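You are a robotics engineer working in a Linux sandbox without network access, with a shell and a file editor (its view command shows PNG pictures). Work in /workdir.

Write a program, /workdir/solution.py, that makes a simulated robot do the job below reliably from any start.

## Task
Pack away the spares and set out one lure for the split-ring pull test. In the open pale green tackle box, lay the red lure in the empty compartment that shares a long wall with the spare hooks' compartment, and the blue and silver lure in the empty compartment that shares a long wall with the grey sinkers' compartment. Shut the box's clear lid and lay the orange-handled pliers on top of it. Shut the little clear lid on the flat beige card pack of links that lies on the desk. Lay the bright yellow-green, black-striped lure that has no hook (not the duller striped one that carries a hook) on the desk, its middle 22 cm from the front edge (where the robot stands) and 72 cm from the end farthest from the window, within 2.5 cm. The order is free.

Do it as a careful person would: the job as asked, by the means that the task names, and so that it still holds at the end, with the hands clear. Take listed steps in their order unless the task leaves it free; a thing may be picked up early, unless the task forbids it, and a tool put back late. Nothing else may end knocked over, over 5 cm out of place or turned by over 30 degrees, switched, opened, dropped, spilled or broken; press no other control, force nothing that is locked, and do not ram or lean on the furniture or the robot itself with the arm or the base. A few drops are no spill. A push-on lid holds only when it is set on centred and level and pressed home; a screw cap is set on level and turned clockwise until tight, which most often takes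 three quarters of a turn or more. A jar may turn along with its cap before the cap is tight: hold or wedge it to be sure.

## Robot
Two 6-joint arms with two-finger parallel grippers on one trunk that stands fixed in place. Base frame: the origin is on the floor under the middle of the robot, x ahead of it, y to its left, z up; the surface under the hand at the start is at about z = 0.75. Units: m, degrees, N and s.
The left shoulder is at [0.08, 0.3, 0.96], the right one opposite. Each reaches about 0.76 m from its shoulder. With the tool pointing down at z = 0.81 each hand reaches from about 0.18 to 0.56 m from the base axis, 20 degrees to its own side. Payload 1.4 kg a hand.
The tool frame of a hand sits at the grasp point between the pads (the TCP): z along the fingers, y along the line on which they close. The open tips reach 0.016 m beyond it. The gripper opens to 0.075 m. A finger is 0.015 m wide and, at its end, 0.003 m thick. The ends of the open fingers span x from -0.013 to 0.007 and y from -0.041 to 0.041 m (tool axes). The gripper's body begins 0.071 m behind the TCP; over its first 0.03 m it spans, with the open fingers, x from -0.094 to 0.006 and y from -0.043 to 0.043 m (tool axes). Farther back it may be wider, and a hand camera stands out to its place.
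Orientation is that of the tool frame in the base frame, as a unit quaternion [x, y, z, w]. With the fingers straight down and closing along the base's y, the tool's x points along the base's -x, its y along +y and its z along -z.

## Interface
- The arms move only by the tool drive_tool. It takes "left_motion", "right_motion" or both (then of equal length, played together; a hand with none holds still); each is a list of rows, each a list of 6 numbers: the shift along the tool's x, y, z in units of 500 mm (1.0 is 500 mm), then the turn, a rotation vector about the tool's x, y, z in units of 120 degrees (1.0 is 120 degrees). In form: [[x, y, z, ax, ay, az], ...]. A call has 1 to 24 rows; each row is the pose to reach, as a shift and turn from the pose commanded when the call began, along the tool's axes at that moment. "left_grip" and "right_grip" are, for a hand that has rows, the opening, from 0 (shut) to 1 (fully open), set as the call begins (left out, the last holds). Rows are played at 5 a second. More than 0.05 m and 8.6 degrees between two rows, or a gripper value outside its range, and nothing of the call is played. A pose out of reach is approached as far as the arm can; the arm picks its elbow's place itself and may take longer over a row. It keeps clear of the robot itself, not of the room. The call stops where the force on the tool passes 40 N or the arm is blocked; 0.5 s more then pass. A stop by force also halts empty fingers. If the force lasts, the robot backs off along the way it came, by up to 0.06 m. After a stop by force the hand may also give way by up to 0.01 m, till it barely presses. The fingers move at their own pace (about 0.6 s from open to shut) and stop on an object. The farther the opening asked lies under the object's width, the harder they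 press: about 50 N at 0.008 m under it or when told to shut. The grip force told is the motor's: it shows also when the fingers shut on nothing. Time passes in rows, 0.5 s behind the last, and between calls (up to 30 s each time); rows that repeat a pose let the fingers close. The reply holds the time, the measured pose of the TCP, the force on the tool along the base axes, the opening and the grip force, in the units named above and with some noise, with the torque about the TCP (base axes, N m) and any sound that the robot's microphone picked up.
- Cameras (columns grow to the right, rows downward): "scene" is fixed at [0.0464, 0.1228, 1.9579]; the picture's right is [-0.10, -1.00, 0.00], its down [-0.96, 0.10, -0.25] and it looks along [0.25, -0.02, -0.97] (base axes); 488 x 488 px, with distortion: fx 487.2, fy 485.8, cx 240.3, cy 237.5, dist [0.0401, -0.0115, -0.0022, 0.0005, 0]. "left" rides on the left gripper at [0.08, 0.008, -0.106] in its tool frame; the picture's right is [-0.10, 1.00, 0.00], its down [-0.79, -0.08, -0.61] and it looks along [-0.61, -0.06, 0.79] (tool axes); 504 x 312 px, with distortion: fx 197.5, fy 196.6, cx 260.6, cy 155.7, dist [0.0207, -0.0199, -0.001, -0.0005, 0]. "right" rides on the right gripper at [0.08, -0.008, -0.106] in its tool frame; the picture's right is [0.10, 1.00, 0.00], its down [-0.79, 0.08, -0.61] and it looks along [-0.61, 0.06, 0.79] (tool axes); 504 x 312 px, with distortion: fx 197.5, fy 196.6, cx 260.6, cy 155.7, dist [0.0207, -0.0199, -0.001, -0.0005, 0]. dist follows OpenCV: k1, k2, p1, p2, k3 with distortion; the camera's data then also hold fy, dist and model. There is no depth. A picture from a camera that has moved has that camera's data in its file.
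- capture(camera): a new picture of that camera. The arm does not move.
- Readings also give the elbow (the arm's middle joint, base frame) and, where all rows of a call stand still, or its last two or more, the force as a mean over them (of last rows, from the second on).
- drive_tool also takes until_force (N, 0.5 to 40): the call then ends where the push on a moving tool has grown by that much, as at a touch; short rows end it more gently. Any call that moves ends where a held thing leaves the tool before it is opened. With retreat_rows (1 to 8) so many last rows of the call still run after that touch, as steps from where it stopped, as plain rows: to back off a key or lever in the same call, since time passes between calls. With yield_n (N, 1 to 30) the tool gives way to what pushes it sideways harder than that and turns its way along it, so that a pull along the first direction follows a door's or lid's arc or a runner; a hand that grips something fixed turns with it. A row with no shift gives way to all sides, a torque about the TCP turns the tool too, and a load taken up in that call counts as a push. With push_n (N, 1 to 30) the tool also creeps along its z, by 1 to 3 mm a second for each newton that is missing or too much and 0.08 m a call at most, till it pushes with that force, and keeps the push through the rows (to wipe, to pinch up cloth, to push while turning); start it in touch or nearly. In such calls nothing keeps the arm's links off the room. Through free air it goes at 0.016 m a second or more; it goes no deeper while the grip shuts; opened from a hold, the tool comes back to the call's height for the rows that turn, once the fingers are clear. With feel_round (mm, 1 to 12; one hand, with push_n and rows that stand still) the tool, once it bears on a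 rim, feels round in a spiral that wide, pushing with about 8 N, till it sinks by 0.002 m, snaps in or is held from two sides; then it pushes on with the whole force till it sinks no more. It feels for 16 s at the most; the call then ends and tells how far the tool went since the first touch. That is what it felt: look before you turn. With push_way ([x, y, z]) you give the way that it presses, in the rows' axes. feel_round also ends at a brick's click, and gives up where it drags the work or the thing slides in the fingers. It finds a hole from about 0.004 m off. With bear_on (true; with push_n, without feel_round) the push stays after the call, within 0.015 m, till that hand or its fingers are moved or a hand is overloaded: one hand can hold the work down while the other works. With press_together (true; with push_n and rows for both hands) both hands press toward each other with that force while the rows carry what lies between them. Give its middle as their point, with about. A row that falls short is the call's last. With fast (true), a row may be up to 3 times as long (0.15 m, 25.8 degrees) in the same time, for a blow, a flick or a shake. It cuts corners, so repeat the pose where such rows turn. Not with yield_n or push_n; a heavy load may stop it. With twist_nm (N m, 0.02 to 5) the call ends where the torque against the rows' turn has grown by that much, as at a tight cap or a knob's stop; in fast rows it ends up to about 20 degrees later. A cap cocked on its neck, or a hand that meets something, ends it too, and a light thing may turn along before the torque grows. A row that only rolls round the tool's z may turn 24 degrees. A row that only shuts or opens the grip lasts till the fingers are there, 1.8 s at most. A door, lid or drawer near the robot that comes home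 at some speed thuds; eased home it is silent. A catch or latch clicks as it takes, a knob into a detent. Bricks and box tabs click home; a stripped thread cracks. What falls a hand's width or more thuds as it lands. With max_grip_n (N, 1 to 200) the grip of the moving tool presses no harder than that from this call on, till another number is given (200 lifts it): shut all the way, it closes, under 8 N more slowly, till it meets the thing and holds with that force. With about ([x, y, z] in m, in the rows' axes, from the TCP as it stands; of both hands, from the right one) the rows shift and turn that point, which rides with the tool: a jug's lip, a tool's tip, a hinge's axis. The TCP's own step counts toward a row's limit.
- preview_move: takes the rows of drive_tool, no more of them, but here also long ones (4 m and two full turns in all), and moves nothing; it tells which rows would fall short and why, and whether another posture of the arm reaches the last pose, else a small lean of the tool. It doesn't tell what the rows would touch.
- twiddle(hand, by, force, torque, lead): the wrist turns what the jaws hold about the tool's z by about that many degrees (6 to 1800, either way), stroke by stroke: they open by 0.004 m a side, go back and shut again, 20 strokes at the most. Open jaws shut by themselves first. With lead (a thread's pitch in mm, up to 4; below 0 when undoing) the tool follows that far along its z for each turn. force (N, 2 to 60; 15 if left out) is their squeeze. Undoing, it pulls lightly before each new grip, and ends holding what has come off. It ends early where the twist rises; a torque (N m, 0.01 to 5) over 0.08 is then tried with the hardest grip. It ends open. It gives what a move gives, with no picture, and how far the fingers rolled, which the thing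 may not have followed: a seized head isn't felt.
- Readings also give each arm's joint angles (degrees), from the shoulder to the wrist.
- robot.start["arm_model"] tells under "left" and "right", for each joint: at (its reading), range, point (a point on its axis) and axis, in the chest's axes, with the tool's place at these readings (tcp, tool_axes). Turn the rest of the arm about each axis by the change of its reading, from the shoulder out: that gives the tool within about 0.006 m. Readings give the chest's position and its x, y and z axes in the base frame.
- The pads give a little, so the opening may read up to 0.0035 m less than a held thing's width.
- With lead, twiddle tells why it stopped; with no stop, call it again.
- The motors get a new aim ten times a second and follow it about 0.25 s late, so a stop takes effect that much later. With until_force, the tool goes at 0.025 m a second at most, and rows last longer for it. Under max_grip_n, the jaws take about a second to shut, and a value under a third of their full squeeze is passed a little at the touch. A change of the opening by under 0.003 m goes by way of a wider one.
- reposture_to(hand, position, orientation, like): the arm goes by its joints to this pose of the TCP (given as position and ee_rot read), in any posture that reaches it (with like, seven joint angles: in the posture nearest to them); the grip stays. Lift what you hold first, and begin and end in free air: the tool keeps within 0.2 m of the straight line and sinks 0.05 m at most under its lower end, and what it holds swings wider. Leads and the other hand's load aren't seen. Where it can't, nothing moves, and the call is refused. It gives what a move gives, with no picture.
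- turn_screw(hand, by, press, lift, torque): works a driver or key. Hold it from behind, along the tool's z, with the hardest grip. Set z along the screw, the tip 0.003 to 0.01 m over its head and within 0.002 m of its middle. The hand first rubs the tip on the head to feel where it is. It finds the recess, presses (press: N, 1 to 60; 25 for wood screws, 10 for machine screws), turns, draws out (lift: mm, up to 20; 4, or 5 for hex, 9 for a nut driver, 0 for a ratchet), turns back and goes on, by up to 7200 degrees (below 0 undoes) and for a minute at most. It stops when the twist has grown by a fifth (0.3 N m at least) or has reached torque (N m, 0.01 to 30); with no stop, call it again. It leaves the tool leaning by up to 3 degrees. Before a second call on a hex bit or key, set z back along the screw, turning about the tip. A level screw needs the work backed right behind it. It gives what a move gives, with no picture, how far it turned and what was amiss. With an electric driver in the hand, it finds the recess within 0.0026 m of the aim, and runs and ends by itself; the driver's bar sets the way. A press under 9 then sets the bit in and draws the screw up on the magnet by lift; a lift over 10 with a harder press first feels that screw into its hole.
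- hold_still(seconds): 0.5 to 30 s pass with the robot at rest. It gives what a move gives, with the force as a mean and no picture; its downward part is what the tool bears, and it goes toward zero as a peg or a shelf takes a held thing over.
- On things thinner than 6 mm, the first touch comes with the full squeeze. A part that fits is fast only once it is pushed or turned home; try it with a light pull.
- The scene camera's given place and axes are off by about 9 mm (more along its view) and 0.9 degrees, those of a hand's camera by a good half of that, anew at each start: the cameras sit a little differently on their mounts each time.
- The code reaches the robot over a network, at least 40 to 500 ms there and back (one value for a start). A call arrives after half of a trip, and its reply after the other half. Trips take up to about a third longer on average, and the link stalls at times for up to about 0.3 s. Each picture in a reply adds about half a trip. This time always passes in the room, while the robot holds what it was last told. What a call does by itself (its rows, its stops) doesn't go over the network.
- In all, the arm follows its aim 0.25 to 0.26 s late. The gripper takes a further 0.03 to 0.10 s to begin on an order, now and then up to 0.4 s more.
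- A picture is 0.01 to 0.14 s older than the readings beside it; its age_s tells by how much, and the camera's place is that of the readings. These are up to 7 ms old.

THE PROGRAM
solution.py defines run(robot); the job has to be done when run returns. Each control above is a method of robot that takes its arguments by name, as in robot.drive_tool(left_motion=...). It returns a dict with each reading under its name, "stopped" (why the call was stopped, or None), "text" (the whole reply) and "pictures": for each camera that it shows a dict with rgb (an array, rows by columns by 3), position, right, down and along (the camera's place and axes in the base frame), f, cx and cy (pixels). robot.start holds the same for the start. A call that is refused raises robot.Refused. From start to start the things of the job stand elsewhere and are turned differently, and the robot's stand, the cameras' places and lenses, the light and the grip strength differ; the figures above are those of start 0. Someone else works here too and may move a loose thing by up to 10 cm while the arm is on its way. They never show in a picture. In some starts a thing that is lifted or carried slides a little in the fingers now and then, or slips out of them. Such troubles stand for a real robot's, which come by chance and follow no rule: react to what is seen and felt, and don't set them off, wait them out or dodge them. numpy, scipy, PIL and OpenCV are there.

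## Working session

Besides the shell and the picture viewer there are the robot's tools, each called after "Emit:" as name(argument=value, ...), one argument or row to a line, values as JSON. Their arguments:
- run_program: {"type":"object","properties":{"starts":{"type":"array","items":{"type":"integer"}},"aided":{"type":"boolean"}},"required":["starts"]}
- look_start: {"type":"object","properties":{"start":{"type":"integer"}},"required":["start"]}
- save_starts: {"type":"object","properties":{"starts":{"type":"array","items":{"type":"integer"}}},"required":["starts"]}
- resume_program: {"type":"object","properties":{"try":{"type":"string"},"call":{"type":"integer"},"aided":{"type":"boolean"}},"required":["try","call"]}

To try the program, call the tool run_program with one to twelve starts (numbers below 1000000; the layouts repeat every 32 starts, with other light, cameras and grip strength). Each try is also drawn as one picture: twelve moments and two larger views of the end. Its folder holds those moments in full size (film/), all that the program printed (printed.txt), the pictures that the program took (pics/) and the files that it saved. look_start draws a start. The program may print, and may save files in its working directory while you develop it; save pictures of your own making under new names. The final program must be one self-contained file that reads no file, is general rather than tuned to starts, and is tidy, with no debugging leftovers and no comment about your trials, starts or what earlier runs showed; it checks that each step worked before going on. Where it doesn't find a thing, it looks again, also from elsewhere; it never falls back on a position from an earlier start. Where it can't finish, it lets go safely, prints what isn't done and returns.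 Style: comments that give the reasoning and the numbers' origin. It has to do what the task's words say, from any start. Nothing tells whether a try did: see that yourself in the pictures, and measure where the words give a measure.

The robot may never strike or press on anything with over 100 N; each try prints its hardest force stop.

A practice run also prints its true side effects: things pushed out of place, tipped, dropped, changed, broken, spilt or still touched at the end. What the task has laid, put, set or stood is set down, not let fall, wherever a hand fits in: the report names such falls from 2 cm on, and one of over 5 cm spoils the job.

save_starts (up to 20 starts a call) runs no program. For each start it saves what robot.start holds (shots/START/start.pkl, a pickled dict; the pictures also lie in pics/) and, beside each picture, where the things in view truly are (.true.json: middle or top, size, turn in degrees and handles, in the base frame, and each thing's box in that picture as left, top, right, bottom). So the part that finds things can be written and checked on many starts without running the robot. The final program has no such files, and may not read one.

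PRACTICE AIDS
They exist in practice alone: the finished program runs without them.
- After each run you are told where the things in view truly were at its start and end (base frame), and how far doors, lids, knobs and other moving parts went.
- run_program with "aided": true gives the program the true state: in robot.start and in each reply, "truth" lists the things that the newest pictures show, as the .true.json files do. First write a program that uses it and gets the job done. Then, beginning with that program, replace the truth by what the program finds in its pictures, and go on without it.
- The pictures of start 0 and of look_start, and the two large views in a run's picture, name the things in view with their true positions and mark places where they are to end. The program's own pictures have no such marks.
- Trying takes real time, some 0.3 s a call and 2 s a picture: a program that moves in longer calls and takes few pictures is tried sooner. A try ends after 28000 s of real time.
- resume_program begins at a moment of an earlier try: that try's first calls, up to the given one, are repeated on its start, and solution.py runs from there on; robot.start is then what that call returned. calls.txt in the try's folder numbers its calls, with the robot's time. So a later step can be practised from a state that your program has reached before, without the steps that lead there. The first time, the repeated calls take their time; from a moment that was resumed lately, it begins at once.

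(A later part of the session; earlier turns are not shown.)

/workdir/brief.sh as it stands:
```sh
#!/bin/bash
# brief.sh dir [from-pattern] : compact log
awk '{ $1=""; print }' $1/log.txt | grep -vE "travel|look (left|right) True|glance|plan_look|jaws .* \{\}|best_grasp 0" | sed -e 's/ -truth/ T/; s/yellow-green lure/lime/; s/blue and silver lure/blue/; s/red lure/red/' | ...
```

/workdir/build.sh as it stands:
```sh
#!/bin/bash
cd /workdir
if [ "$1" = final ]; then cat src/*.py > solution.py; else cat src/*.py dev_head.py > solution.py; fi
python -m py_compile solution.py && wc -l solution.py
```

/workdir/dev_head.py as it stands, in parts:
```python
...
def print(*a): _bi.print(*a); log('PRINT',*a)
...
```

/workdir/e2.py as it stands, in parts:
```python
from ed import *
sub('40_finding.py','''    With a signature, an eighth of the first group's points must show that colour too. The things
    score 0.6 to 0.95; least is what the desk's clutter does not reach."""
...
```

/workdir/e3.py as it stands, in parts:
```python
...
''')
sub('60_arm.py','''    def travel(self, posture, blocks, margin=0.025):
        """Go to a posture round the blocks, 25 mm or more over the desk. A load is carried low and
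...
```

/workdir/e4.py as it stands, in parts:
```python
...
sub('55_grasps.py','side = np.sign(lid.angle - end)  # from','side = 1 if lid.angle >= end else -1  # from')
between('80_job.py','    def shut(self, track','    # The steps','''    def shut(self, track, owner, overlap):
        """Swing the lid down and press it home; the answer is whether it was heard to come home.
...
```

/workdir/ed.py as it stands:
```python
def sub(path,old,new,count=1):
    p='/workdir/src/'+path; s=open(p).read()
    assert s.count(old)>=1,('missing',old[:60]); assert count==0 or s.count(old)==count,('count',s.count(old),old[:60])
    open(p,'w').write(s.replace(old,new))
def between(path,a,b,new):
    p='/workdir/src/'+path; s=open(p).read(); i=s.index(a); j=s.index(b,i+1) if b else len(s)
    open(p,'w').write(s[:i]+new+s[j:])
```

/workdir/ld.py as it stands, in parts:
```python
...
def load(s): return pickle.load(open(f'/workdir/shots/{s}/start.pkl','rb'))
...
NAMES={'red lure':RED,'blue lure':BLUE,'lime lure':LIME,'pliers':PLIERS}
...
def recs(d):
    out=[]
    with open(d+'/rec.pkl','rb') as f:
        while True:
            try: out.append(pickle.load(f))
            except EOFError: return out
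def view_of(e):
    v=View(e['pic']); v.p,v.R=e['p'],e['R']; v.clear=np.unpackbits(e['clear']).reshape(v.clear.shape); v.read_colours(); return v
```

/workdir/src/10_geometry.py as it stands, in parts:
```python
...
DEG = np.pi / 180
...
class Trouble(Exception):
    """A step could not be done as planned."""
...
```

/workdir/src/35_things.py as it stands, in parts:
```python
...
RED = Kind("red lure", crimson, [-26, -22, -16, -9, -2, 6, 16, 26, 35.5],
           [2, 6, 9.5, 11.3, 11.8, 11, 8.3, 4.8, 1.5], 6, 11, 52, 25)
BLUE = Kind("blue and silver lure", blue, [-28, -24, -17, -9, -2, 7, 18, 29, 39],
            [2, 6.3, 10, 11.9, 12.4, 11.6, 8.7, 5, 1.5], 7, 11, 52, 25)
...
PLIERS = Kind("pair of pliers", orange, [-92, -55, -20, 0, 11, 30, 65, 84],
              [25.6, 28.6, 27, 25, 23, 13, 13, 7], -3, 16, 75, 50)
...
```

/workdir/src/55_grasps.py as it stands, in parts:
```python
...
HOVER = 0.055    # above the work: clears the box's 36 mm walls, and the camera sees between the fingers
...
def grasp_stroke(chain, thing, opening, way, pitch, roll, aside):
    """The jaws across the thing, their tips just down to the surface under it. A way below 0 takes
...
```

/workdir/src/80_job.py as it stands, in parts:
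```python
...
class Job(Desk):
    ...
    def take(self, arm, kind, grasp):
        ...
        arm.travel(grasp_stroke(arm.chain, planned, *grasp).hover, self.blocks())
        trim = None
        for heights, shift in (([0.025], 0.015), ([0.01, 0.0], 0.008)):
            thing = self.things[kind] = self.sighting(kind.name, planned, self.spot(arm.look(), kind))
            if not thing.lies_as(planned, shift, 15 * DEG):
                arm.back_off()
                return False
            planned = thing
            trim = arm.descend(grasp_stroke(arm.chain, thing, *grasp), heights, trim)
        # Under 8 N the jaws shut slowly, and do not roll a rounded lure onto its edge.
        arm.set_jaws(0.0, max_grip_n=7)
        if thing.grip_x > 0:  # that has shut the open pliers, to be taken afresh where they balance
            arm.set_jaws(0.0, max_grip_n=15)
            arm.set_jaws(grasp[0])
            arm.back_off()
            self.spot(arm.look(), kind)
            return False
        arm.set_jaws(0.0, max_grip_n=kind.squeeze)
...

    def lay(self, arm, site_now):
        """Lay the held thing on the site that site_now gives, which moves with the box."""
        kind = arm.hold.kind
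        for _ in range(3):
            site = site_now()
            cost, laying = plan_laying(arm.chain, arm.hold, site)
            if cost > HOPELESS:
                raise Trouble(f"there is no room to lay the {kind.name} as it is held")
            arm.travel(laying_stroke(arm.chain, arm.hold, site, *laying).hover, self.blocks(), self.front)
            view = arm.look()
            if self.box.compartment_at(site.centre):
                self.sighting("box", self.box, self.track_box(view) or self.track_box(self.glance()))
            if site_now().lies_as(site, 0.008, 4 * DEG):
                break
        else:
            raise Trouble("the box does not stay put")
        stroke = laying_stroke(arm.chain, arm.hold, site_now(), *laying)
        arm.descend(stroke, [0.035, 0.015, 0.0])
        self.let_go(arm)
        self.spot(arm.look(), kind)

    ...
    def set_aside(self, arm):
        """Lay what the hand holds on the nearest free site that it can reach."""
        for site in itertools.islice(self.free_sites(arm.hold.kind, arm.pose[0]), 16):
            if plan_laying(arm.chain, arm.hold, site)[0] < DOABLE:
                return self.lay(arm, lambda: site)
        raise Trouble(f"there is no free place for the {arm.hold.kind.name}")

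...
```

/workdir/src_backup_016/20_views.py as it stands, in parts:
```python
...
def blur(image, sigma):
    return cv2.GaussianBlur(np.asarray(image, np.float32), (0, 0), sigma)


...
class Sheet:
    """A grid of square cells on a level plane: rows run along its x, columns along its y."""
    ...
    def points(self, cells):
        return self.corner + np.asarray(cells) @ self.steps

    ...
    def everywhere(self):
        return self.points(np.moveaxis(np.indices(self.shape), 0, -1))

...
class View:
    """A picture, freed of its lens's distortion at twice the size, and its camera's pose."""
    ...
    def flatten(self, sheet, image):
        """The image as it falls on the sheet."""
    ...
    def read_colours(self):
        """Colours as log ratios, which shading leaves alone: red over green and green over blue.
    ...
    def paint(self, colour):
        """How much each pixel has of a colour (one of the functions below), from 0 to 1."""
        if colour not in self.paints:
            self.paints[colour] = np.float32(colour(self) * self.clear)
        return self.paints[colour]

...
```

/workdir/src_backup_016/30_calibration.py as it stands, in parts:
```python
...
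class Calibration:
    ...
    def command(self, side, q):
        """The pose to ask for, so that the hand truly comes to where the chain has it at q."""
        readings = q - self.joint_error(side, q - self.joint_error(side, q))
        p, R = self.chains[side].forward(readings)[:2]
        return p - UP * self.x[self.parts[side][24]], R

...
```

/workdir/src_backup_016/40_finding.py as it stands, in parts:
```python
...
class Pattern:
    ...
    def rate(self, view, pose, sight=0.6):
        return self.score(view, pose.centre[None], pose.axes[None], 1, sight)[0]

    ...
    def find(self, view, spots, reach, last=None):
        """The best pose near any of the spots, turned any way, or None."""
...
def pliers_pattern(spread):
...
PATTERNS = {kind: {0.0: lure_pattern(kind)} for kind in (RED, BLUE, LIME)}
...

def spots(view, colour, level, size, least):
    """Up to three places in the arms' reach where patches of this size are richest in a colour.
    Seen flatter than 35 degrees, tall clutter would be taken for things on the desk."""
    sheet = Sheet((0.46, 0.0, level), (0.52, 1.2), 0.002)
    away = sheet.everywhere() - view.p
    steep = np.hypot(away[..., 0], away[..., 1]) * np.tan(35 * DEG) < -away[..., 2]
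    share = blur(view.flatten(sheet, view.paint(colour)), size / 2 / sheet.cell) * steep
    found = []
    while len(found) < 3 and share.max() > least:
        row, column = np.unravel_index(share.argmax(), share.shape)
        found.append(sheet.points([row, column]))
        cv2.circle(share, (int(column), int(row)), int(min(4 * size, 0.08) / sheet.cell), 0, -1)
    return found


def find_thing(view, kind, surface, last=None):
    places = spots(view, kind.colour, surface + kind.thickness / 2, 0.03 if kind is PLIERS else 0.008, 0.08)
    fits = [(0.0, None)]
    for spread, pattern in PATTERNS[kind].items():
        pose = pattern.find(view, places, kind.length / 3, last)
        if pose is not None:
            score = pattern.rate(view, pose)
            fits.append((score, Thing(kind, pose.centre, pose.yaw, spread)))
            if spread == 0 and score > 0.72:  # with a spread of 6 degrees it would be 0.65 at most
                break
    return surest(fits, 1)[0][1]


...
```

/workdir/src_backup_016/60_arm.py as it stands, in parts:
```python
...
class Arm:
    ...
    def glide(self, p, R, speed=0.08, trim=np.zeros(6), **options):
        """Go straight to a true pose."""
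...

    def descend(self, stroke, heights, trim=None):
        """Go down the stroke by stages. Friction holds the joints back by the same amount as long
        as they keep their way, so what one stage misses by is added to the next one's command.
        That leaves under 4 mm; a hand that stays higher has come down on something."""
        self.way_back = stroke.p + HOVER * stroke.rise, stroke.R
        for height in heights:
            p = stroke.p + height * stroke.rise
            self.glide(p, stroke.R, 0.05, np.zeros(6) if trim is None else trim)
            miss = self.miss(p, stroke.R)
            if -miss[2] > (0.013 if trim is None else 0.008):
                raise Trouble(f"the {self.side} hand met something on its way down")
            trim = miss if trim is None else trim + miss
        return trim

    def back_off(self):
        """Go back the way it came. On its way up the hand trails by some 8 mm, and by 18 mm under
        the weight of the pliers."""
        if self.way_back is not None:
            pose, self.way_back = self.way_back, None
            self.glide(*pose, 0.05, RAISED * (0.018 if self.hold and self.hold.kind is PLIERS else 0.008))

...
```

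```bash
cd /workdir && ./build.sh final; W=170 ./brief.sh runs/018_start35 | sed -n '/lay_pliers/,/shut_pack/p'; for d in runs/01[0-8]_*; do [ -f $d/log.txt ] && awk -v d=$d '/lay_pliers/{p=1} /shut_pack/{p=0} p&&/glide/{prev=last; last=$0} p&&/let_go/{sub(/.*glide/,"",last); print d, last}' $d/log.txt; done | cut -c1-130
```

```text
2058 solution.py
 c77 t258 ===== lay_pliers
 c77 t258 plan_move pair of pliers left None
 c81 t273 spot pair of pliers (512.6 87.3 758.0) (62.4) T (-12.4 -7.7 0.0) (-1.6) 0.77
 c82 t277 glide left (510.3 84.8 793.1) miss (-1.7 3.7 -6.8) (0.4 0.7 -0.1) F [1.0, -1.7, 1.2] o 75.1
 c83 t277 spot pair of pliers (513.3 87.8 758.0) (62.2) T (-11.7 -7.2 0.0) (-1.8) 0.76
 c84 t281 glide left (512.6 87.5 778.1) miss (-0.1 -0.2 0.7) (-0.1 -0.0 0.0) F [-0.2, -0.5, 1.0] o 75.1
 c85 t282 glide left (513.6 89.0 768.1) miss (0.5 -0.7 -1.1) (-0.1 -0.0 -0.0) F [-2.8, 1.0, 2.8] o 75.1
 c86 t286 jaws 0.0 -> 49.0 {'max_grip_n': 7} 10.3
 c87 t287 jaws 0.0 -> 48.4 {'max_grip_n': 50} 52.6
 c88 t290 glide left (507.9 80.9 823.1) miss (4.4 -4.6 1.0) (-1.2 -1.8 0.2) F [0.5, 0.0, -3.9] o 48.4
 c88 t290 take True opening 48.4 (-1.4 0.0 10.9)
 c88 t290 plan_laying 0.19 -1.0 (-5.8 -10.3 -6.5) (-0.5 -7.4) 1.0
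 c91 t300 box ('(421.4 -143.8 750.0)', '(247.8)', '(0.0)', '0.53') T (-12.6 -9.8) (-1.2) -0.0
 c92 t302 glide left (412.0 -134.6 846.2) miss (-0.2 -3.8 0.5) (-1.1 0.1 0.5) F [-6.1, 6.5, -1.8] o 47.1
 c93 t304 glide left (412.3 -138.9 826.2) miss (0.3 -0.3 -2.1) (-0.0 -0.0 -0.1) F [-1.8, 3.4, -0.5] o 47.1
 c94 t306 glide left (412.6 -142.2 811.2) miss (-0.3 -0.6 -7.9) (0.5 0.2 -0.3) F [-1.8, 1.9, 1.7] o 47.1
 c94 t306 let_go opening 47.1 (412.9 -141.6 819.1) [-1.8, 1.9, 1.7]
 c96 t310 glide left (411.7 -130.3 866.2) miss (1.1 3.1 -4.8) (0.2 0.1 0.2) F [-1.5, 0.3, -1.7] o 56.3
 c96 t310 laid pair of pliers (415.2 -140.1 808.2) (-117.7) T (-10.8 -15.1 11.2) (-2.7)
 c97 t310 spot pair of pliers (418.5 -139.4 798.0) (-116.8) T (-7.5 -14.4 1.0) (-1.8) 0.65
 c97 t310 ===== shut_pack
runs/010_start14  left (408.5 -128.9 812.1) miss (0.2 -0.0 -3.0) (0.1 0.1 0.2) F [-1.5, 3.5, -0.9] o 47.7
runs/010_start18  left (489.7 -139.9 818.7) miss (0.6 -0.0 -4.3) (0.1 -0.0 0.0) F [-7.4, 6.6, -0.5] o 47.5
runs/010_start7  left (465.0 -118.9 810.5) miss (-0.6 -0.8 -1.4) (0.2 0.1 0.1) F [-7.8, 7.8, -1.8] o 46.9
runs/011_start3  left (417.3 -144.0 811.4) miss (0.4 0.9 -1.8) (0.6 0.0 0.0) F [1.2, -0.4, 0.9] o 48.6
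runs/011_start5  right (398.1 -135.4 807.0) miss (-0.8 -0.3 0.1) (-0.1 -0.0 0.3) F [-1.4, 0.9, 0.4] o 47.5
runs/011_start6  left (434.9 -141.2 811.5) miss (-0.6 0.1 -1.1) (0.1 -0.0 0.1) F [-5.6, 6.6, -3.4] o 46.5
runs/011_start8  left (539.3 0.8 770.6) miss (-0.4 1.8 -2.9) (0.0 0.2 -0.0) F [-2.3, 1.4, -1.0] o 47.8
runs/011_start8  right (524.1 -178.7 811.5) miss (-0.9 -0.9 -5.1) (-0.3 0.9 0.0) F [2.4, -0.3, -1.0] o 47.6
runs/012_start10  left (456.8 -202.2 819.2) miss (-0.1 0.0 -7.9) (0.3 0.1 0.1) F [-3.8, 4.5, 1.3] o 46.3
runs/012_start11  left (454.8 -133.8 810.1) miss (-0.8 2.0 -2.1) (0.4 0.2 -0.2) F [-6.2, 7.7, -1.5] o 46.8
runs/012_start12  left (435.3 -201.3 775.1) miss (-2.0 0.2 -3.3) (0.0 0.1 0.2) F [-5.6, 7.6, 1.3] o 48.3
runs/012_start12  right (407.5 -62.8 806.2) miss (-0.3 0.2 -1.4) (0.1 -0.1 0.1) F [1.2, 0.3, 0.5] o 48.0
runs/012_start34  right (432.1 -191.7 811.7) miss (-0.5 -0.2 1.1) (-0.2 -0.1 -0.2) F [-0.9, -0.8, -0.4] o 48.4
runs/012_start4  right (409.1 -181.6 812.0) miss (-0.0 0.0 -0.9) (-0.3 -0.2 0.2) F [0.1, -0.3, 0.6] o 47.4
runs/012_start9  left (454.7 -122.1 810.8) miss (-1.1 -0.2 -2.4) (0.4 0.4 -0.1) F [-4.7, 6.6, -0.9] o 48.4
runs/013_start13  left (372.0 -162.2 811.5) miss (-0.1 0.2 -6.0) (0.3 0.1 0.2) F [-4.6, 8.8, -0.5] o 49.7
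runs/013_start15  left (490.5 -159.3 816.4) miss (-0.7 2.2 -4.6) (0.3 0.4 -0.1) F [3.0, -2.4, -1.1] o 47.4
runs/013_start16  right (443.1 -198.1 807.7) miss (2.1 0.5 -1.9) (-0.1 -0.6 -0.1) F [-0.9, -1.7, 1.3] o 48.1
runs/013_start17  right (400.1 -189.0 814.7) miss (-0.9 0.1 -1.1) (-0.2 0.1 0.1) F [1.3, -0.9, -0.1] o 48.2
runs/014_start16  right (442.9 -184.2 807.5) miss (-0.0 1.6 -1.9) (-0.3 -0.1 0.1) F [0.4, -1.5, 0.6] o 48.5
runs/015_start19  left (505.2 -88.1 811.2) miss (-1.6 3.2 -2.6) (0.5 0.6 -0.0) F [-6.0, 5.5, -1.2] o 47.4
runs/015_start20  right (418.7 -144.7 809.8) miss (-1.1 -0.1 0.4) (-0.3 -0.2 -0.3) F [0.2, 1.1, 0.1] o 47.2
runs/015_start21  left (465.8 -141.2 816.7) miss (-0.7 0.4 -2.0) (0.1 0.1 0.5) F [-6.5, 6.7, -1.1] o 46.5
runs/015_start23  right (497.7 -136.9 807.9) miss (1.5 0.5 -0.9) (0.3 -0.1 0.1) F [-3.4, -0.7, -0.3] o 47.1
runs/016_start24  left (406.4 -60.3 807.3) miss (-0.2 0.7 -5.2) (0.2 -0.0 -0.2) F [0.9, 0.3, 2.6] o 48.7
runs/016_start25  right (441.4 -147.3 809.3) miss (-0.3 -1.2 -1.0) (-0.0 0.0 -0.2) F [0.1, -1.2, -0.2] o 48.1
runs/016_start26  left (451.4 -139.4 808.1) miss (-0.4 -0.0 -6.1) (0.1 0.2 0.0) F [-6.5, 7.4, 0.1] o 46.8
runs/016_start27  right (446.3 -120.6 813.4) miss (0.7 0.2 -2.2) (0.1 0.2 -0.1) F [-3.7, -1.8, 0.9] o 46.4
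runs/016_start28  left (479.9 -122.6 810.7) miss (-0.2 -0.0 -3.9) (0.3 0.4 0.1) F [-3.8, 4.3, -1.0] o 48.9
runs/016_start29  left (457.3 -83.2 811.2) miss (0.2 1.9 -0.8) (0.3 0.3 0.6) F [-0.9, 0.3, 0.3] o 47.7
runs/018_start35  left (412.6 -142.2 811.2) miss (-0.3 -0.6 -7.9) (0.5 0.2 -0.3) F [-1.8, 1.9, 1.7] o 47.1
runs/018_start36  left (398.3 -167.4 812.2) miss (0.2 -1.4 -1.5) (-0.2 -0.0 -0.0) F [-7.1, 8.8, -0.9] o 48.8
```

```bash
cd /workdir && cat > t21.py <<'EOF'
from ld import *
from PIL import Image
def pic(f):
    d=json.load(open(f+'.json')); d['rgb']=np.array(Image.open(f+'.png').convert('RGB')); return d
v=View(pic('runs/017_start36/pics/119_scene')); v.read_colours()
pl=spots(v,orange,0.758,0.03,0.08); print(pl)
for s,p in PATTERNS[PLIERS].items():
    old=p.least; p.least=0
    pose=p.find(v,pl,PLIERS.length/3); print(round(s/DEG),pose.centre,pose.yaw/DEG,p.rate(v,pose)); p.least=old
for s in (48,54):
    p=pliers_pattern(s*DEG); p.least=0; pose=p.find(v,pl,PLIERS.length/3); print(s,pose.centre,pose.yaw/DEG,p.rate(v,pose))
sh=Sheet((0.52,0.12,0.758),(0.3,0.3),0.0007)
ims=[v.flatten(sh,v.rgb)]+[np.dstack([np.uint8(255*v.flatten(sh,v.paint(c)))]*3) for c in (foreign,orange)]
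Image.fromarray(np.hstack(ims)).save('v/a.png')
EOF
OMP_NUM_THREADS=1 python t21.py
```

```text
[array([ 0.233, -0.303,  0.758]), array([ 0.271, -0.387,  0.758]), array([0.685, 0.023, 0.758])]
0 [ 0.209 -0.302  0.758] 163.11724025117408 0.23859203
6 [ 0.225 -0.321  0.758] 170.1289075421043 0.22874922
12 [ 0.226 -0.324  0.758] 168.23639209877294 0.2272766
18 [ 0.226 -0.326  0.758] 166.00373498142625 0.22848383
24 [ 0.221 -0.329  0.758] 162.1957018116366 0.2448526
30 [ 0.223 -0.33   0.758] 160.8599407496958 0.24483457
36 [ 0.225 -0.332  0.758] 157.2467179228387 0.23835188
42 [0.733 0.017 0.758] 159.55999568725684 0.23271087
48 [0.733 0.015 0.758] 156.81723438735514 0.24720076
54 [0.732 0.012 0.758] 153.92411134648748 0.24178927
```

View /workdir/v/a.png

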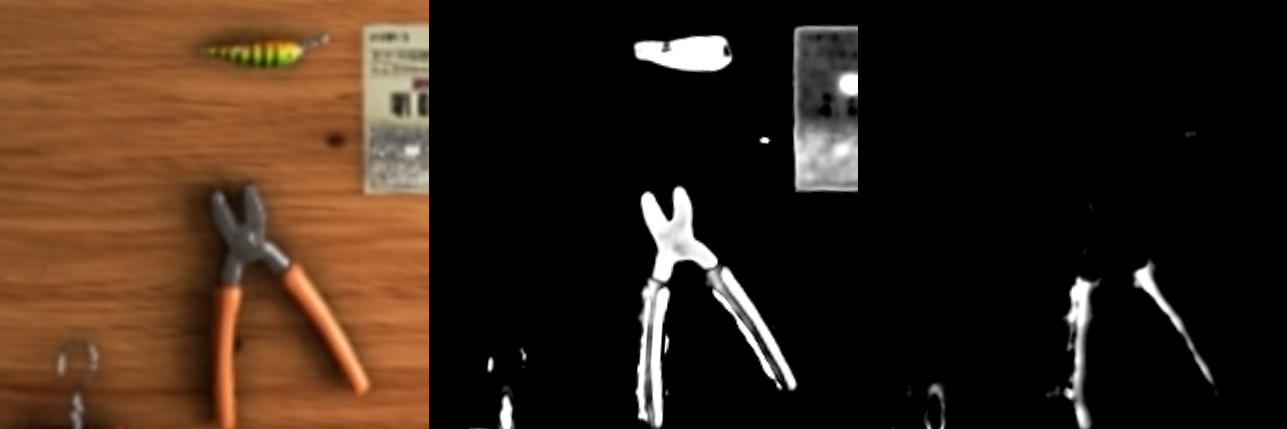

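```bash
cd /workdir && cat > t22.py <<'EOF'
from ld import *
from PIL import Image
def pic(f):
    d=json.load(open(f+'.json')); d['rgb']=np.array(Image.open(f+'.png').convert('RGB')); return d
def spots2(view, colour, level, size, n=8):
    sheet = Sheet((0.46, 0.0, level), (0.52, 1.2), 0.002)
    away = sheet.everywhere() - view.p
    steep = np.hypot(away[..., 0], away[..., 1]) * np.tan(35 * DEG) < -away[..., 2]
    share = blur(view.flatten(sheet, view.paint(colour)), size / 2 / sheet.cell) * steep
    found = []
    while len(found) < n:
        row, column = np.unravel_index(share.argmax(), share.shape)
        found.append((sheet.points([row, column]),share.max()))
        cv2.circle(share, (int(column), int(row)), int(min(4 * size, 0.08) / sheet.cell), 0, -1)
    return found
v=View(pic('runs/017_start36/pics/119_scene')); v.read_colours()
for p,s in spots2(v,orange,0.758,0.03): print(p,s)
# rank of the true things among the candidates, over the logged scene pictures
import collections
R=collections.defaultdict(list)
for d in sorted(glob.glob('runs/01[1-8]_start*')):
    if not os.path.exists(d+'/rec.pkl'): continue
    es=[e for e in recs(d) if e['side']=='scene' and e['truth']]
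    for e in (es[1],es[-1]):
        v=view_of(e); T={t['name']:t for t in e['truth']}
        for n,k in NAMES.items():
            if n not in T or (e is es[-1] and k in (RED,BLUE)): continue
            c=np.array(T[n]['centre']); f=spots2(v,k.colour,c[2],0.03 if k is PLIERS else 0.008)
            hit=[(i,round(float(s),2)) for i,(p,s) in enumerate(f) if np.hypot(*(p-c)[:2])<k.length/2]
            R[n].append(hit[0] if hit else (9,0))
for n in R: print(n,collections.Counter(r for r,_ in R[n]),sorted(s for _,s in R[n])[:8])
EOF
OMP_NUM_THREADS=1 python t22.py
```

```text
[ 0.233 -0.303  0.758] 0.5195821
[ 0.271 -0.387  0.758] 0.31840122
[0.685 0.023 0.758] 0.28203022
[0.585 0.125 0.758] 0.25036356
[0.557 0.599 0.758] 0.14010753
[ 0.719 -0.117  0.758] 0.1372979
[ 0.719 -0.199  0.758] 0.12740143
[ 0.477 -0.497  0.758] 0.12566629
red lure Counter({0: 32}) [0.84, 0.89, 0.9, 0.9, 0.91, 0.92, 0.93, 0.93]
blue lure Counter({0: 32}) [0.35, 0.45, 0.45, 0.47, 0.49, 0.52, 0.53, 0.54]
lime lure Counter({0: 70}) [0.72, 0.88, 0.89, 0.89, 0.89, 0.89, 0.89, 0.89]
pliers Counter({0: 41, 1: 24, 2: 3, 4: 1, 3: 1}) [0.22, 0.23, 0.23, 0.27, 0.27, 0.27, 0.28, 0.3]
```

```bash
cd /workdir && python - <<'EOF'
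from ed import *
sub('40_finding.py','''def spots(view, colour, level, size, least):
    """Up to three places in the arms' reach where patches of this size are richest in a colour.''','''def spots(view, colour, level, size, least, count=3):
    """Up to count places in the arms' reach where patches of this size are richest in a colour.''')
sub('40_finding.py','while len(found) < 3 and','while len(found) < count and')
sub('40_finding.py','''    places = spots(view, kind.colour, surface + kind.thickness / 2, 0.03 if kind is PLIERS else 0.008, 0.08)
''','''    # The scale's frame and wood in deep shade are orange too, so the pliers are sought in more places.
    size, count = (0.03, 6) if kind is PLIERS else (0.008, 3)
    places = spots(view, kind.colour, surface + kind.thickness / 2, size, 0.08, count)
''')
between('60_arm.py','    def descend(','    def back_off(','''    def descend(self, stroke, heights, leeway, trim=None):
        """Go down the stroke by stages. Friction holds the joints back by the same amount as long
        as they keep their way (some 5 mm), so what one stage misses by is added to the next one's
        command. A hand that still stays higher by over leeway has come down on something."""
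        self.way_back = stroke.p + HOVER * stroke.rise, stroke.R
        for height in heights:
            p = stroke.p + height * stroke.rise
            self.glide(p, stroke.R, 0.05, np.zeros(6) if trim is None else trim)
            miss = self.miss(p, stroke.R)
            if -miss[2] > leeway + 0.005 * (trim is None):
                raise Trouble(f"the {self.side} hand met something on its way down")
            trim = miss if trim is None else trim + miss
        return trim

''')
sub('80_job.py','''            trim = arm.descend(grasp_stroke(arm.chain, thing, *grasp), heights, trim)
''','''            # A fingertip that comes down on the thing stays 11 mm or more too high.
            trim = arm.descend(grasp_stroke(arm.chain, thing, *grasp), heights, 0.008, trim)
''')
sub('80_job.py','''    def lay(self, arm, site_now):
        """Lay the held thing on the site that site_now gives, which moves with the box."""
''','''    def lay(self, arm, site_now, leeway=0.014):
        """Lay the held thing on the site that site_now gives, which moves with the box. A load may
        hang 10 mm lower than reckoned and touch that much sooner; a wall is met 33 mm too soon."""
''')
sub('80_job.py','arm.descend(stroke, [0.035, 0.015, 0.0])','arm.descend(stroke, [0.035, 0.015, 0.0], leeway)')
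sub('80_job.py','''        """Lay what the hand holds on the nearest free site that it can reach."""
''','''        """Lay what the hand holds on the nearest free site that it can reach. On bare wood, only a
        thing that has tilted in the fingers touches early, and going on down sets it level."""
''')
sub('80_job.py','return self.lay(arm, lambda: site)','return self.lay(arm, lambda: site, leeway=0.035)')
EOF
./build.sh final && OMP_NUM_THREADS=1 python - <<'EOF'
from ld import *
from PIL import Image
f='runs/017_start36/pics/119_scene'
d=json.load(open(f+'.json')); d['rgb']=np.array(Image.open(f+'.png').convert('RGB'))
v=View(d); v.read_colours(); t0=time.time(); t=find_thing(v,PLIERS,0.75); print(t.centre,t.yaw/DEG,t.spread/DEG,PATTERNS[PLIERS][t.spread].rate(v,t),time.time()-t0)
EOF
```

```text
2063 solution.py
[0.577 0.153 0.758] 194.91484161237565 24.0 0.66631913 7.9768407344818115
```

Emit:
run_program(
  starts=[37,38,39,40,41,42],
)

```text
start 37: the program ran to its end; ended at 374 s after 126 calls; force stops 0; side effects: none; picture: runs/019_start37/film.png
truly, at the start (base frame, m): red lure middle [0.331, 0.09, 0.756], turned -120.0 degrees; back left tackle box compartment top [0.434, -0.081, 0.753], turned -90.0 degrees; blue lure middle [0.364, -0.293, 0.756], turned -98.0 degrees; back right tackle box compartment top [0.434, -0.179, 0.753], turned -90.0 degrees; tackle box lid middle [0.478, -0.13, 0.858], turned to 95.0 degrees (shut 0.0, open 115.0); link pack lid middle [0.41, 0.297, 0.782], turned to 100.0 degrees (shut 0.0, open 170.0); pliers middle [0.432, 0.079, 0.758], turned -66.0 degrees; tackle box middle [0.399, -0.13, 0.768], turned -90.0 degrees; lime lure middle [0.353, 0.198, 0.756], turned -90.0 degrees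; desk front top [0.385, 0.07, 0.75], turned -90.0 degrees; link pack catch middle [0.41, 0.297, 0.801], turned to -0.0 degrees (shut 0.0, open 30.0); small link pack middle [0.4, 0.3, 0.754], turned -90.0 degrees; large sinker middle [0.352, -0.202, 0.765], turned -90.0 degrees; middle sinker middle [0.375, -0.18, 0.764], turned -90.0 degrees; tackle box catch middle [0.476, -0.13, 0.931], turned to -0.0 degrees (shut 0.0, open 30.0); small sinker middle [0.355, -0.155, 0.762], turned -90.0 degrees
truly, at the end (base frame, m): red lure middle [0.441, -0.082, 0.759], turned -92.0 degrees; back left tackle box compartment top [0.434, -0.081, 0.753], turned -90.0 degrees; blue lure middle [0.443, -0.185, 0.759], turned -82.0 degrees; back right tackle box compartment top [0.435, -0.179, 0.753], turned -90.0 degrees; tackle box lid middle [0.4, -0.13, 0.788], turned to -0.0 degrees (shut 0.0, open 115.0); link pack lid middle [0.444, 0.295, 0.76], turned to -0.0 degrees (shut 0.0, open 170.0); pliers middle [0.407, -0.131, 0.797], turned 90.0 degrees; tackle box middle [0.4, -0.13, 0.768], turned -90.0 degrees; lime lure middle [0.469, 0.176, 0.756], turned -90.0 degrees; desk front top [0.385, 0.07, 0.75], turned -90.0 degrees; laptop charger middle [0.325, 0.89, 0.8], turned -90.0 degrees; small link pack middle [0.408, 0.299, 0.754], turned -92.0 degrees
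truly, parts that move: tackle box lid turns from 0 (shut) to 115 (open) degrees: 95 at the start, -0 to 115 on the way, -0 at the end; link pack lid turns from 0 (shut) to 170 (open) degrees: 100 at the start, -0 to 100 on the way, -0 at the end; link pack catch turns from 0 (shut) to 30 (open) degrees: -0 at the start, -0 to -0 on the way, -0 at the end; tackle box catch turns from 0 (shut) to 30 (open) degrees: -0 at the start, -0 to 4.9 on the way, -0 at the end; scale hook turns from -100 (shut) to 100 (open) degrees: -0.1 at the start, -0.1 to -0.1 on the way, -0.1 at the end; battery lid turns from 0 (shut) to 120 (open) degrees: -0 at the start, -0 to -0 on the way, -0 at the end; scale power button slides from 0 (shut) to 2 (open) mm: -0 at the start, -0 to -0 on the way, -0 at the end; scale zero button slides from 0 (shut) to 2 (open) mm: -0 at the start, -0 to -0 on the way, -0 at the end

start 38: the program ran to its end; ended at 408 s after 132 calls; force stops 0; side effects: none; picture: runs/019_start38/film.png
truly, at the start (base frame, m): red lure middle [0.364, 0.038, 0.756], turned 122.0 degrees; back left tackle box compartment top [0.484, -0.081, 0.753], turned -90.0 degrees; blue lure middle [0.379, -0.3, 0.756], turned -132.0 degrees; back right tackle box compartment top [0.484, -0.179, 0.753], turned -90.0 degrees; tackle box lid middle [0.528, -0.13, 0.858], turned to 95.0 degrees (shut 0.0, open 115.0); link pack lid middle [0.46, 0.297, 0.782], turned to 100.0 degrees (shut 0.0, open 170.0); pliers middle [0.538, 0.084, 0.758], turned -18.0 degrees; tackle box middle [0.449, -0.13, 0.768], turned -90.0 degrees; lime lure middle [0.394, 0.177, 0.756], turned -90.0 degrees; desk front top [0.435, 0.07, 0.75], turned -90.0 degrees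; small link pack middle [0.45, 0.3, 0.754], turned -90.0 degrees; large sinker middle [0.402, -0.202, 0.765], turned -90.0 degrees; middle sinker middle [0.425, -0.18, 0.764], turned -90.0 degrees; small sinker middle [0.405, -0.155, 0.762], turned -90.0 degrees; tackle box catch middle [0.526, -0.13, 0.931], turned to -0.0 degrees (shut 0.0, open 30.0); treble hook middle [0.421, -0.095, 0.76], turned -110.0 degrees
truly, at the end (base frame, m): red lure middle [0.49, -0.079, 0.759], turned -92.0 degrees; back left tackle box compartment top [0.483, -0.081, 0.753], turned -90.0 degrees; blue lure middle [0.491, -0.175, 0.759], turned -77.0 degrees; back right tackle box compartment top [0.484, -0.179, 0.753], turned -90.0 degrees; tackle box lid middle [0.449, -0.13, 0.788], turned to -0.0 degrees (shut 0.0, open 115.0); link pack lid middle [0.493, 0.297, 0.76], turned to -0.0 degrees (shut 0.0, open 170.0); pliers middle [0.435, -0.122, 0.797], turned -77.0 degrees; tackle box middle [0.449, -0.13, 0.768], turned -90.0 degrees; lime lure middle [0.519, 0.172, 0.756], turned 88.0 degrees; desk front top [0.435, 0.07, 0.75], turned -90.0 degrees; laptop charger middle [0.375, 0.89, 0.8], turned -90.0 degrees
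truly, parts that move: tackle box lid turns from 0 (shut) to 115 (open) degrees: 95 at the start, -0 to 115 on the way, -0 at the end; link pack lid turns from 0 (shut) to 170 (open) degrees: 100 at the start, -0 to 100 on the way, -0 at the end; tackle box catch turns from 0 (shut) to 30 (open) degrees: -0 at the start, -0 to -0 on the way, -0 at the end; scale hook turns from -100 (shut) to 100 (open) degrees: -3.1 at the start, -3.1 to 0.4 on the way, 0.4 at the end; battery lid turns from 0 (shut) to 120 (open) degrees: -0 at the start, -0 to -0 on the way, -0 at the end; scale power button slides from 0 (shut) to 2 (open) mm: -0 at the start, -0 to -0 on the way, -0 at the end; scale unit button slides from 0 (shut) to 2 (open) mm: -0 at the start, -0 to -0 on the way, -0 at the end; scale zero button slides from 0 (shut) to 2 (open) mm: -0 at the start, -0 to -0 on the way, -0 at the end

start 39: the program ran to its end; ended at 414 s after 126 calls; force stops 0; side effects: none; picture: runs/019_start39/film.png
truly, at the start (base frame, m): red lure middle [0.396, 0.092, 0.756], turned 57.0 degrees; back left tackle box compartment top [0.513, -0.092, 0.753], turned -111.0 degrees; blue lure middle [0.453, -0.332, 0.756], turned 3.0 degrees; back right tackle box compartment top [0.478, -0.184, 0.753], turned -111.0 degrees; tackle box lid middle [0.537, -0.154, 0.858], turned to 95.0 degrees (shut 0.0, open 115.0); link pack lid middle [0.51, 0.297, 0.782], turned to 100.0 degrees (shut 0.0, open 170.0); pliers middle [0.554, 0.096, 0.758], turned 50.0 degrees; tackle box middle [0.463, -0.126, 0.768], turned -111.0 degrees; lime lure middle [0.44, 0.187, 0.756], turned -90.0 degrees; desk front top [0.485, 0.07, 0.75], turned -90.0 degrees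; small link pack middle [0.5, 0.3, 0.754], turned -90.0 degrees; large sinker middle [0.394, -0.176, 0.765], turned -111.0 degrees; middle sinker middle [0.423, -0.164, 0.764], turned -111.0 degrees; tackle box catch middle [0.535, -0.153, 0.931], turned to -0.0 degrees (shut 0.0, open 30.0); small sinker middle [0.413, -0.133, 0.762], turned -111.0 degrees; treble hook middle [0.45, -0.083, 0.76], turned -131.0 degrees
truly, at the end (base frame, m): red lure middle [0.518, -0.086, 0.759], turned 70.0 degrees; back left tackle box compartment top [0.511, -0.09, 0.753], turned -110.0 degrees; blue lure middle [0.481, -0.184, 0.759], turned 77.0 degrees; back right tackle box compartment top [0.477, -0.182, 0.753], turned -110.0 degrees; tackle box lid middle [0.462, -0.124, 0.788], turned to -0.0 degrees (shut 0.0, open 115.0); link pack lid middle [0.541, 0.296, 0.76], turned to -0.0 degrees (shut 0.0, open 170.0); pliers middle [0.451, -0.111, 0.797], turned -119.0 degrees; tackle box middle [0.462, -0.123, 0.768], turned -110.0 degrees; lime lure middle [0.575, 0.164, 0.756], turned 94.0 degrees; desk front top [0.485, 0.07, 0.75], turned -90.0 degrees; laptop charger middle [0.425, 0.89, 0.8], turned -90.0 degrees
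truly, parts that move: tackle box lid turns from 0 (shut) to 115 (open) degrees: 95 at the start, -0 to 115 on the way, -0 at the end; link pack lid turns from 0 (shut) to 170 (open) degrees: 100 at the start, -0 to 100 on the way, -0 at the end; tackle box catch turns from 0 (shut) to 30 (open) degrees: -0 at the start, -0 to 4.9 on the way, -0 at the end; scale hook turns from -100 (shut) to 100 (open) degrees: -0.1 at the start, -0.1 to -0.1 on the way, -0.1 at the end; battery lid turns from 0 (shut) to 120 (open) degrees: -0 at the start, -0 to -0 on the way, -0 at the end; scale unit button slides from 0 (shut) to 2 (open) mm: -0 at the start, -0 to -0 on the way, -0 at the end; scale power button slides from 0 (shut) to 2 (open) mm: -0 at the start, -0 to -0 on the way, -0 at the end; scale zero button slides from 0 (shut) to 2 (open) mm: -0 at the start, -0 to -0 on the way, -0 at the end

start 40: the program ran to its end; ended at 574 s after 166 calls; force stops 0; side effects: none; picture: runs/019_start40/film.png
truly, at the start (base frame, m): red lure middle [0.417, 0.066, 0.756], turned -93.0 degrees; back left tackle box compartment top [0.546, -0.122, 0.753], turned -80.0 degrees; blue lure middle [0.473, -0.386, 0.756], turned -38.0 degrees; back right tackle box compartment top [0.563, -0.218, 0.753], turned -80.0 degrees; tackle box lid middle [0.598, -0.162, 0.858], turned to 95.0 degrees (shut 0.0, open 115.0); link pack lid middle [0.51, 0.297, 0.782], turned to 100.0 degrees (shut 0.0, open 170.0); pliers middle [0.541, 0.106, 0.758], turned 60.0 degrees; tackle box middle [0.52, -0.176, 0.768], turned -80.0 degrees; lime lure middle [0.44, 0.2, 0.756], turned -90.0 degrees; desk front top [0.485, 0.07, 0.75], turned -90.0 degrees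; large sinker middle [0.487, -0.255, 0.765], turned -80.0 degrees; small link pack middle [0.5, 0.3, 0.754], turned -90.0 degrees; small sinker middle [0.481, -0.209, 0.762], turned -80.0 degrees; middle sinker middle [0.505, -0.23, 0.764], turned -80.0 degrees; tackle box catch middle [0.596, -0.162, 0.931], turned to -0.0 degrees (shut 0.0, open 30.0); scale hook middle [0.681, 0.067, 0.757], turned to -0.1 degrees (shut -100.0, open 100.0)
truly, at the end (base frame, m): red lure middle [0.554, -0.118, 0.759], turned -82.0 degrees; back left tackle box compartment top [0.546, -0.121, 0.753], turned -80.0 degrees; blue lure middle [0.572, -0.22, 0.759], turned -79.0 degrees; back right tackle box compartment top [0.564, -0.218, 0.753], turned -80.0 degrees; tackle box lid middle [0.521, -0.176, 0.788], turned to -0.0 degrees (shut 0.0, open 115.0); link pack lid middle [0.541, 0.296, 0.76], turned to -0.0 degrees (shut 0.0, open 170.0); pliers middle [0.532, -0.177, 0.797], turned 101.0 degrees; tackle box middle [0.52, -0.176, 0.768], turned -80.0 degrees; lime lure middle [0.57, 0.169, 0.756], turned 94.0 degrees; desk front top [0.485, 0.07, 0.75], turned -90.0 degrees
truly, parts that move: tackle box lid turns from 0 (shut) to 115 (open) degrees: 95 at the start, -0 to 115 on the way, -0 at the end; link pack lid turns from 0 (shut) to 170 (open) degrees: 100 at the start, -0 to 100 on the way, -0 at the end; tackle box catch turns from 0 (shut) to 30 (open) degrees: -0 at the start, -0 to 5.1 on the way, -0 at the end; scale hook turns from -100 (shut) to 100 (open) degrees: -0.1 at the start, -0.1 to -0.1 on the way, -0.1 at the end; battery lid turns from 0 (shut) to 120 (open) degrees: -0 at the start, -0 to -0 on the way, -0 at the end; scale ring turns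 from -100 (shut) to 100 (open) degrees: 15.1 at the start, 15.1 to 15.1 on the way, 15.1 at the end; load stem slides from -1 (shut) to 6 (open) mm: -0 at the start, -0 to -0 on the way, -0 at the end; scale unit button slides from 0 (shut) to 2 (open) mm: -0 at the start, -0 to -0 on the way, -0 at the end
Trouble: cannot see the box in the place expected.

start 41: the program ran to its end; ended at 430 s after 132 calls; force stops 0; side effects: none; picture: runs/019_start41/film.png
truly, at the start (base frame, m): red lure middle [0.401, 0.074, 0.756], turned -44.0 degrees; back left tackle box compartment top [0.484, -0.081, 0.753], turned -90.0 degrees; blue lure middle [0.414, -0.35, 0.756], turned 151.0 degrees; back right tackle box compartment top [0.484, -0.179, 0.753], turned -90.0 degrees; tackle box lid middle [0.528, -0.13, 0.858], turned to 95.0 degrees (shut 0.0, open 115.0); link pack lid middle [0.46, 0.297, 0.782], turned to 100.0 degrees (shut 0.0, open 170.0); pliers middle [0.502, 0.157, 0.758], turned 91.0 degrees; tackle box middle [0.449, -0.13, 0.768], turned -90.0 degrees; lime lure middle [0.392, 0.204, 0.756], turned -90.0 degrees; desk front top [0.435, 0.07, 0.75], turned -90.0 degrees; small link pack middle [0.45, 0.3, 0.754], turned -90.0 degrees; large sinker middle [0.402, -0.202, 0.765], turned -90.0 degrees; middle sinker middle [0.425, -0.18, 0.764], turned -90.0 degrees; small sinker middle [0.405, -0.155, 0.762], turned -90.0 degrees; tackle box catch middle [0.526, -0.13, 0.931], turned to -0.0 degrees (shut 0.0, open 30.0); treble hook middle [0.421, -0.095, 0.76], turned -110.0 degrees
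truly, at the end (base frame, m): red lure middle [0.488, -0.074, 0.759], turned 104.0 degrees; back left tackle box compartment top [0.484, -0.081, 0.753], turned -89.0 degrees; blue lure middle [0.494, -0.182, 0.759], turned -73.0 degrees; back right tackle box compartment top [0.485, -0.179, 0.753], turned -89.0 degrees; tackle box lid middle [0.45, -0.13, 0.788], turned to -0.0 degrees (shut 0.0, open 115.0); link pack lid middle [0.493, 0.296, 0.76], turned to -0.0 degrees (shut 0.0, open 170.0); pliers middle [0.453, -0.126, 0.797], turned 106.0 degrees; tackle box middle [0.45, -0.13, 0.768], turned -89.0 degrees; lime lure middle [0.519, 0.164, 0.756], turned 89.0 degrees; desk front top [0.435, 0.07, 0.75], turned -90.0 degrees; laptop charger middle [0.375, 0.89, 0.8], turned -90.0 degrees
truly, parts that move: tackle box lid turns from 0 (shut) to 115 (open) degrees: 95 at the start, -0 to 115 on the way, -0 at the end; link pack lid turns from 0 (shut) to 170 (open) degrees: 100 at the start, -0 to 100 on the way, -0 at the end; tackle box catch turns from 0 (shut) to 30 (open) degrees: -0 at the start, -0 to 5.8 on the way, -0 at the end; scale hook turns from -100 (shut) to 100 (open) degrees: -0.1 at the start, -0.1 to -0.1 on the way, -0.1 at the end; battery lid turns from 0 (shut) to 120 (open) degrees: -0 at the start, -0 to -0 on the way, -0 at the end; scale zero button slides from 0 (shut) to 2 (open) mm: -0 at the start, -0 to -0 on the way, -0 at the end; scale unit button slides from 0 (shut) to 2 (open) mm: -0 at the start, -0 to -0 on the way, -0 at the end; scale power button slides from 0 (shut) to 2 (open) mm: -0 at the start, -0 to -0 on the way, -0 at the end

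start 42: the program ran to its end; ended at 397 s after 121 calls; force stops 0; side effects: none; picture: runs/019_start42/film.png
truly, at the start (base frame, m): red lure middle [0.429, -0.021, 0.756], turned -92.0 degrees; back left tackle box compartment top [0.527, -0.208, 0.753], turned -130.0 degrees; blue lure middle [0.466, -0.436, 0.756], turned -42.0 degrees; back right tackle box compartment top [0.463, -0.283, 0.753], turned -130.0 degrees; tackle box lid middle [0.529, -0.274, 0.858], turned to 95.0 degrees (shut 0.0, open 115.0); link pack lid middle [0.51, 0.247, 0.782], turned to 100.0 degrees (shut 0.0, open 170.0); pliers middle [0.581, 0.087, 0.758], turned 61.0 degrees; tackle box middle [0.468, -0.223, 0.768], turned -130.0 degrees; lime lure middle [0.455, 0.129, 0.756], turned -90.0 degrees; desk front top [0.485, 0.02, 0.75], turned -90.0 degrees; large sinker middle [0.386, -0.248, 0.765], turned -130.0 degrees; middle sinker middle [0.418, -0.246, 0.764], turned -130.0 degrees; small link pack middle [0.5, 0.25, 0.754], turned -90.0 degrees; small sinker middle [0.418, -0.214, 0.762], turned -130.0 degrees; tackle box catch middle [0.527, -0.273, 0.931], turned to -0.0 degrees (shut 0.0, open 30.0); shad lure middle [0.784, 0.231, 0.757], turned -99.0 degrees
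truly, at the end (base frame, m): red lure middle [0.533, -0.207, 0.759], turned -132.0 degrees; back left tackle box compartment top [0.525, -0.206, 0.753], turned -130.0 degrees; blue lure middle [0.463, -0.288, 0.759], turned 59.0 degrees; back right tackle box compartment top [0.462, -0.282, 0.753], turned -130.0 degrees; tackle box lid middle [0.467, -0.222, 0.788], turned to -0.0 degrees (shut 0.0, open 115.0); link pack lid middle [0.542, 0.246, 0.76], turned to -0.0 degrees (shut 0.0, open 170.0); pliers middle [0.462, -0.207, 0.797], turned -121.0 degrees; tackle box middle [0.467, -0.222, 0.768], turned -130.0 degrees; lime lure middle [0.574, 0.12, 0.756], turned 93.0 degrees; desk front top [0.485, 0.02, 0.75], turned -90.0 degrees; laptop charger middle [0.425, 0.84, 0.8], turned -90.0 degrees
truly, parts that move: tackle box lid turns from 0 (shut) to 115 (open) degrees: 95 at the start, -0 to 95.7 on the way, -0 at the end; link pack lid turns from 0 (shut) to 170 (open) degrees: 100 at the start, -0 to 100 on the way, -0 at the end; tackle box catch turns from 0 (shut) to 30 (open) degrees: -0 at the start, -0 to 4.9 on the way, -0 at the end; scale hook turns from -100 (shut) to 100 (open) degrees: -0.1 at the start, -0.1 to -0.1 on the way, -0.1 at the end; battery lid turns from 0 (shut) to 120 (open) degrees: -0 at the start, -0 to -0 on the way, -0 at the end; scale zero button slides from 0 (shut) to 2 (open) mm: -0 at the start, -0 to -0 on the way, -0 at the end; load stem slides from -1 (shut) to 6 (open) mm: -0 at the start, -0 to -0 on the way, -0 at the end; battery lid catch turns from 0 (shut) to 30 (open) degrees: -0 at the start, -0 to -0 on the way, -0 at the end
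```

```bash
cd /workdir && ls runs/019_start40/pics/*.png | xargs -n1 basename | tr '\n' ' '; echo; grep capture runs/019_start40/calls.txt | awk '{printf "%s@%s ",$1,$2}'
```

```text
000_left.png 000_right.png 000_scene.png 007_scene.png 009_left.png 012_left.png 015_left.png 018_left.png 022_right.png 025_right.png 028_right.png 031_right.png 034_scene.png 037_right.png 041_right.png 047_right.png 049_right.png 058_right.png 066_right.png 069_right.png 071_right.png 080_right.png 087_right.png 090_scene.png 091_scene.png 095_right.png 096_scene.png 103_scene.png 104_scene.png 107_left.png 109_left.png 117_left.png 124_left.png 128_right.png 130_right.png 138_right.png 139_scene.png 141_right.png 148_right.png 150_scene.png 152_right.png 154_right.png 162_right.png 169_right.png 173_left.png 177_left.png 182_left.png 184_left.png 193_left.png 200_left.png 202_scene.png 
5@12.1 7@16.1 9@22.2 11@29.7 13@35.8 16@45.6 18@51.9 20@59.9 22@65.6 24@72.4 26@92.1 29@107.3 33@119.1 35@123.4 42@142.6 48@155.1 50@166.5 52@171.8 59@195.8 65@209.3 67@216.0 68@226.9 71@250.4 72@251.9 78@271.9 79@284.7 81@301.4 83@309.2 90@334.4 96@346.6 99@362.6 101@368.0 108@395.9 109@397.5 111@406.8 117@419.2 119@432.2 121@442.8 123@447.5 130@470.6 136@482.4 140@500.4 143@509.4 148@527.4 150@531.6 158@554.4 164@566.8 166@573.3 
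```

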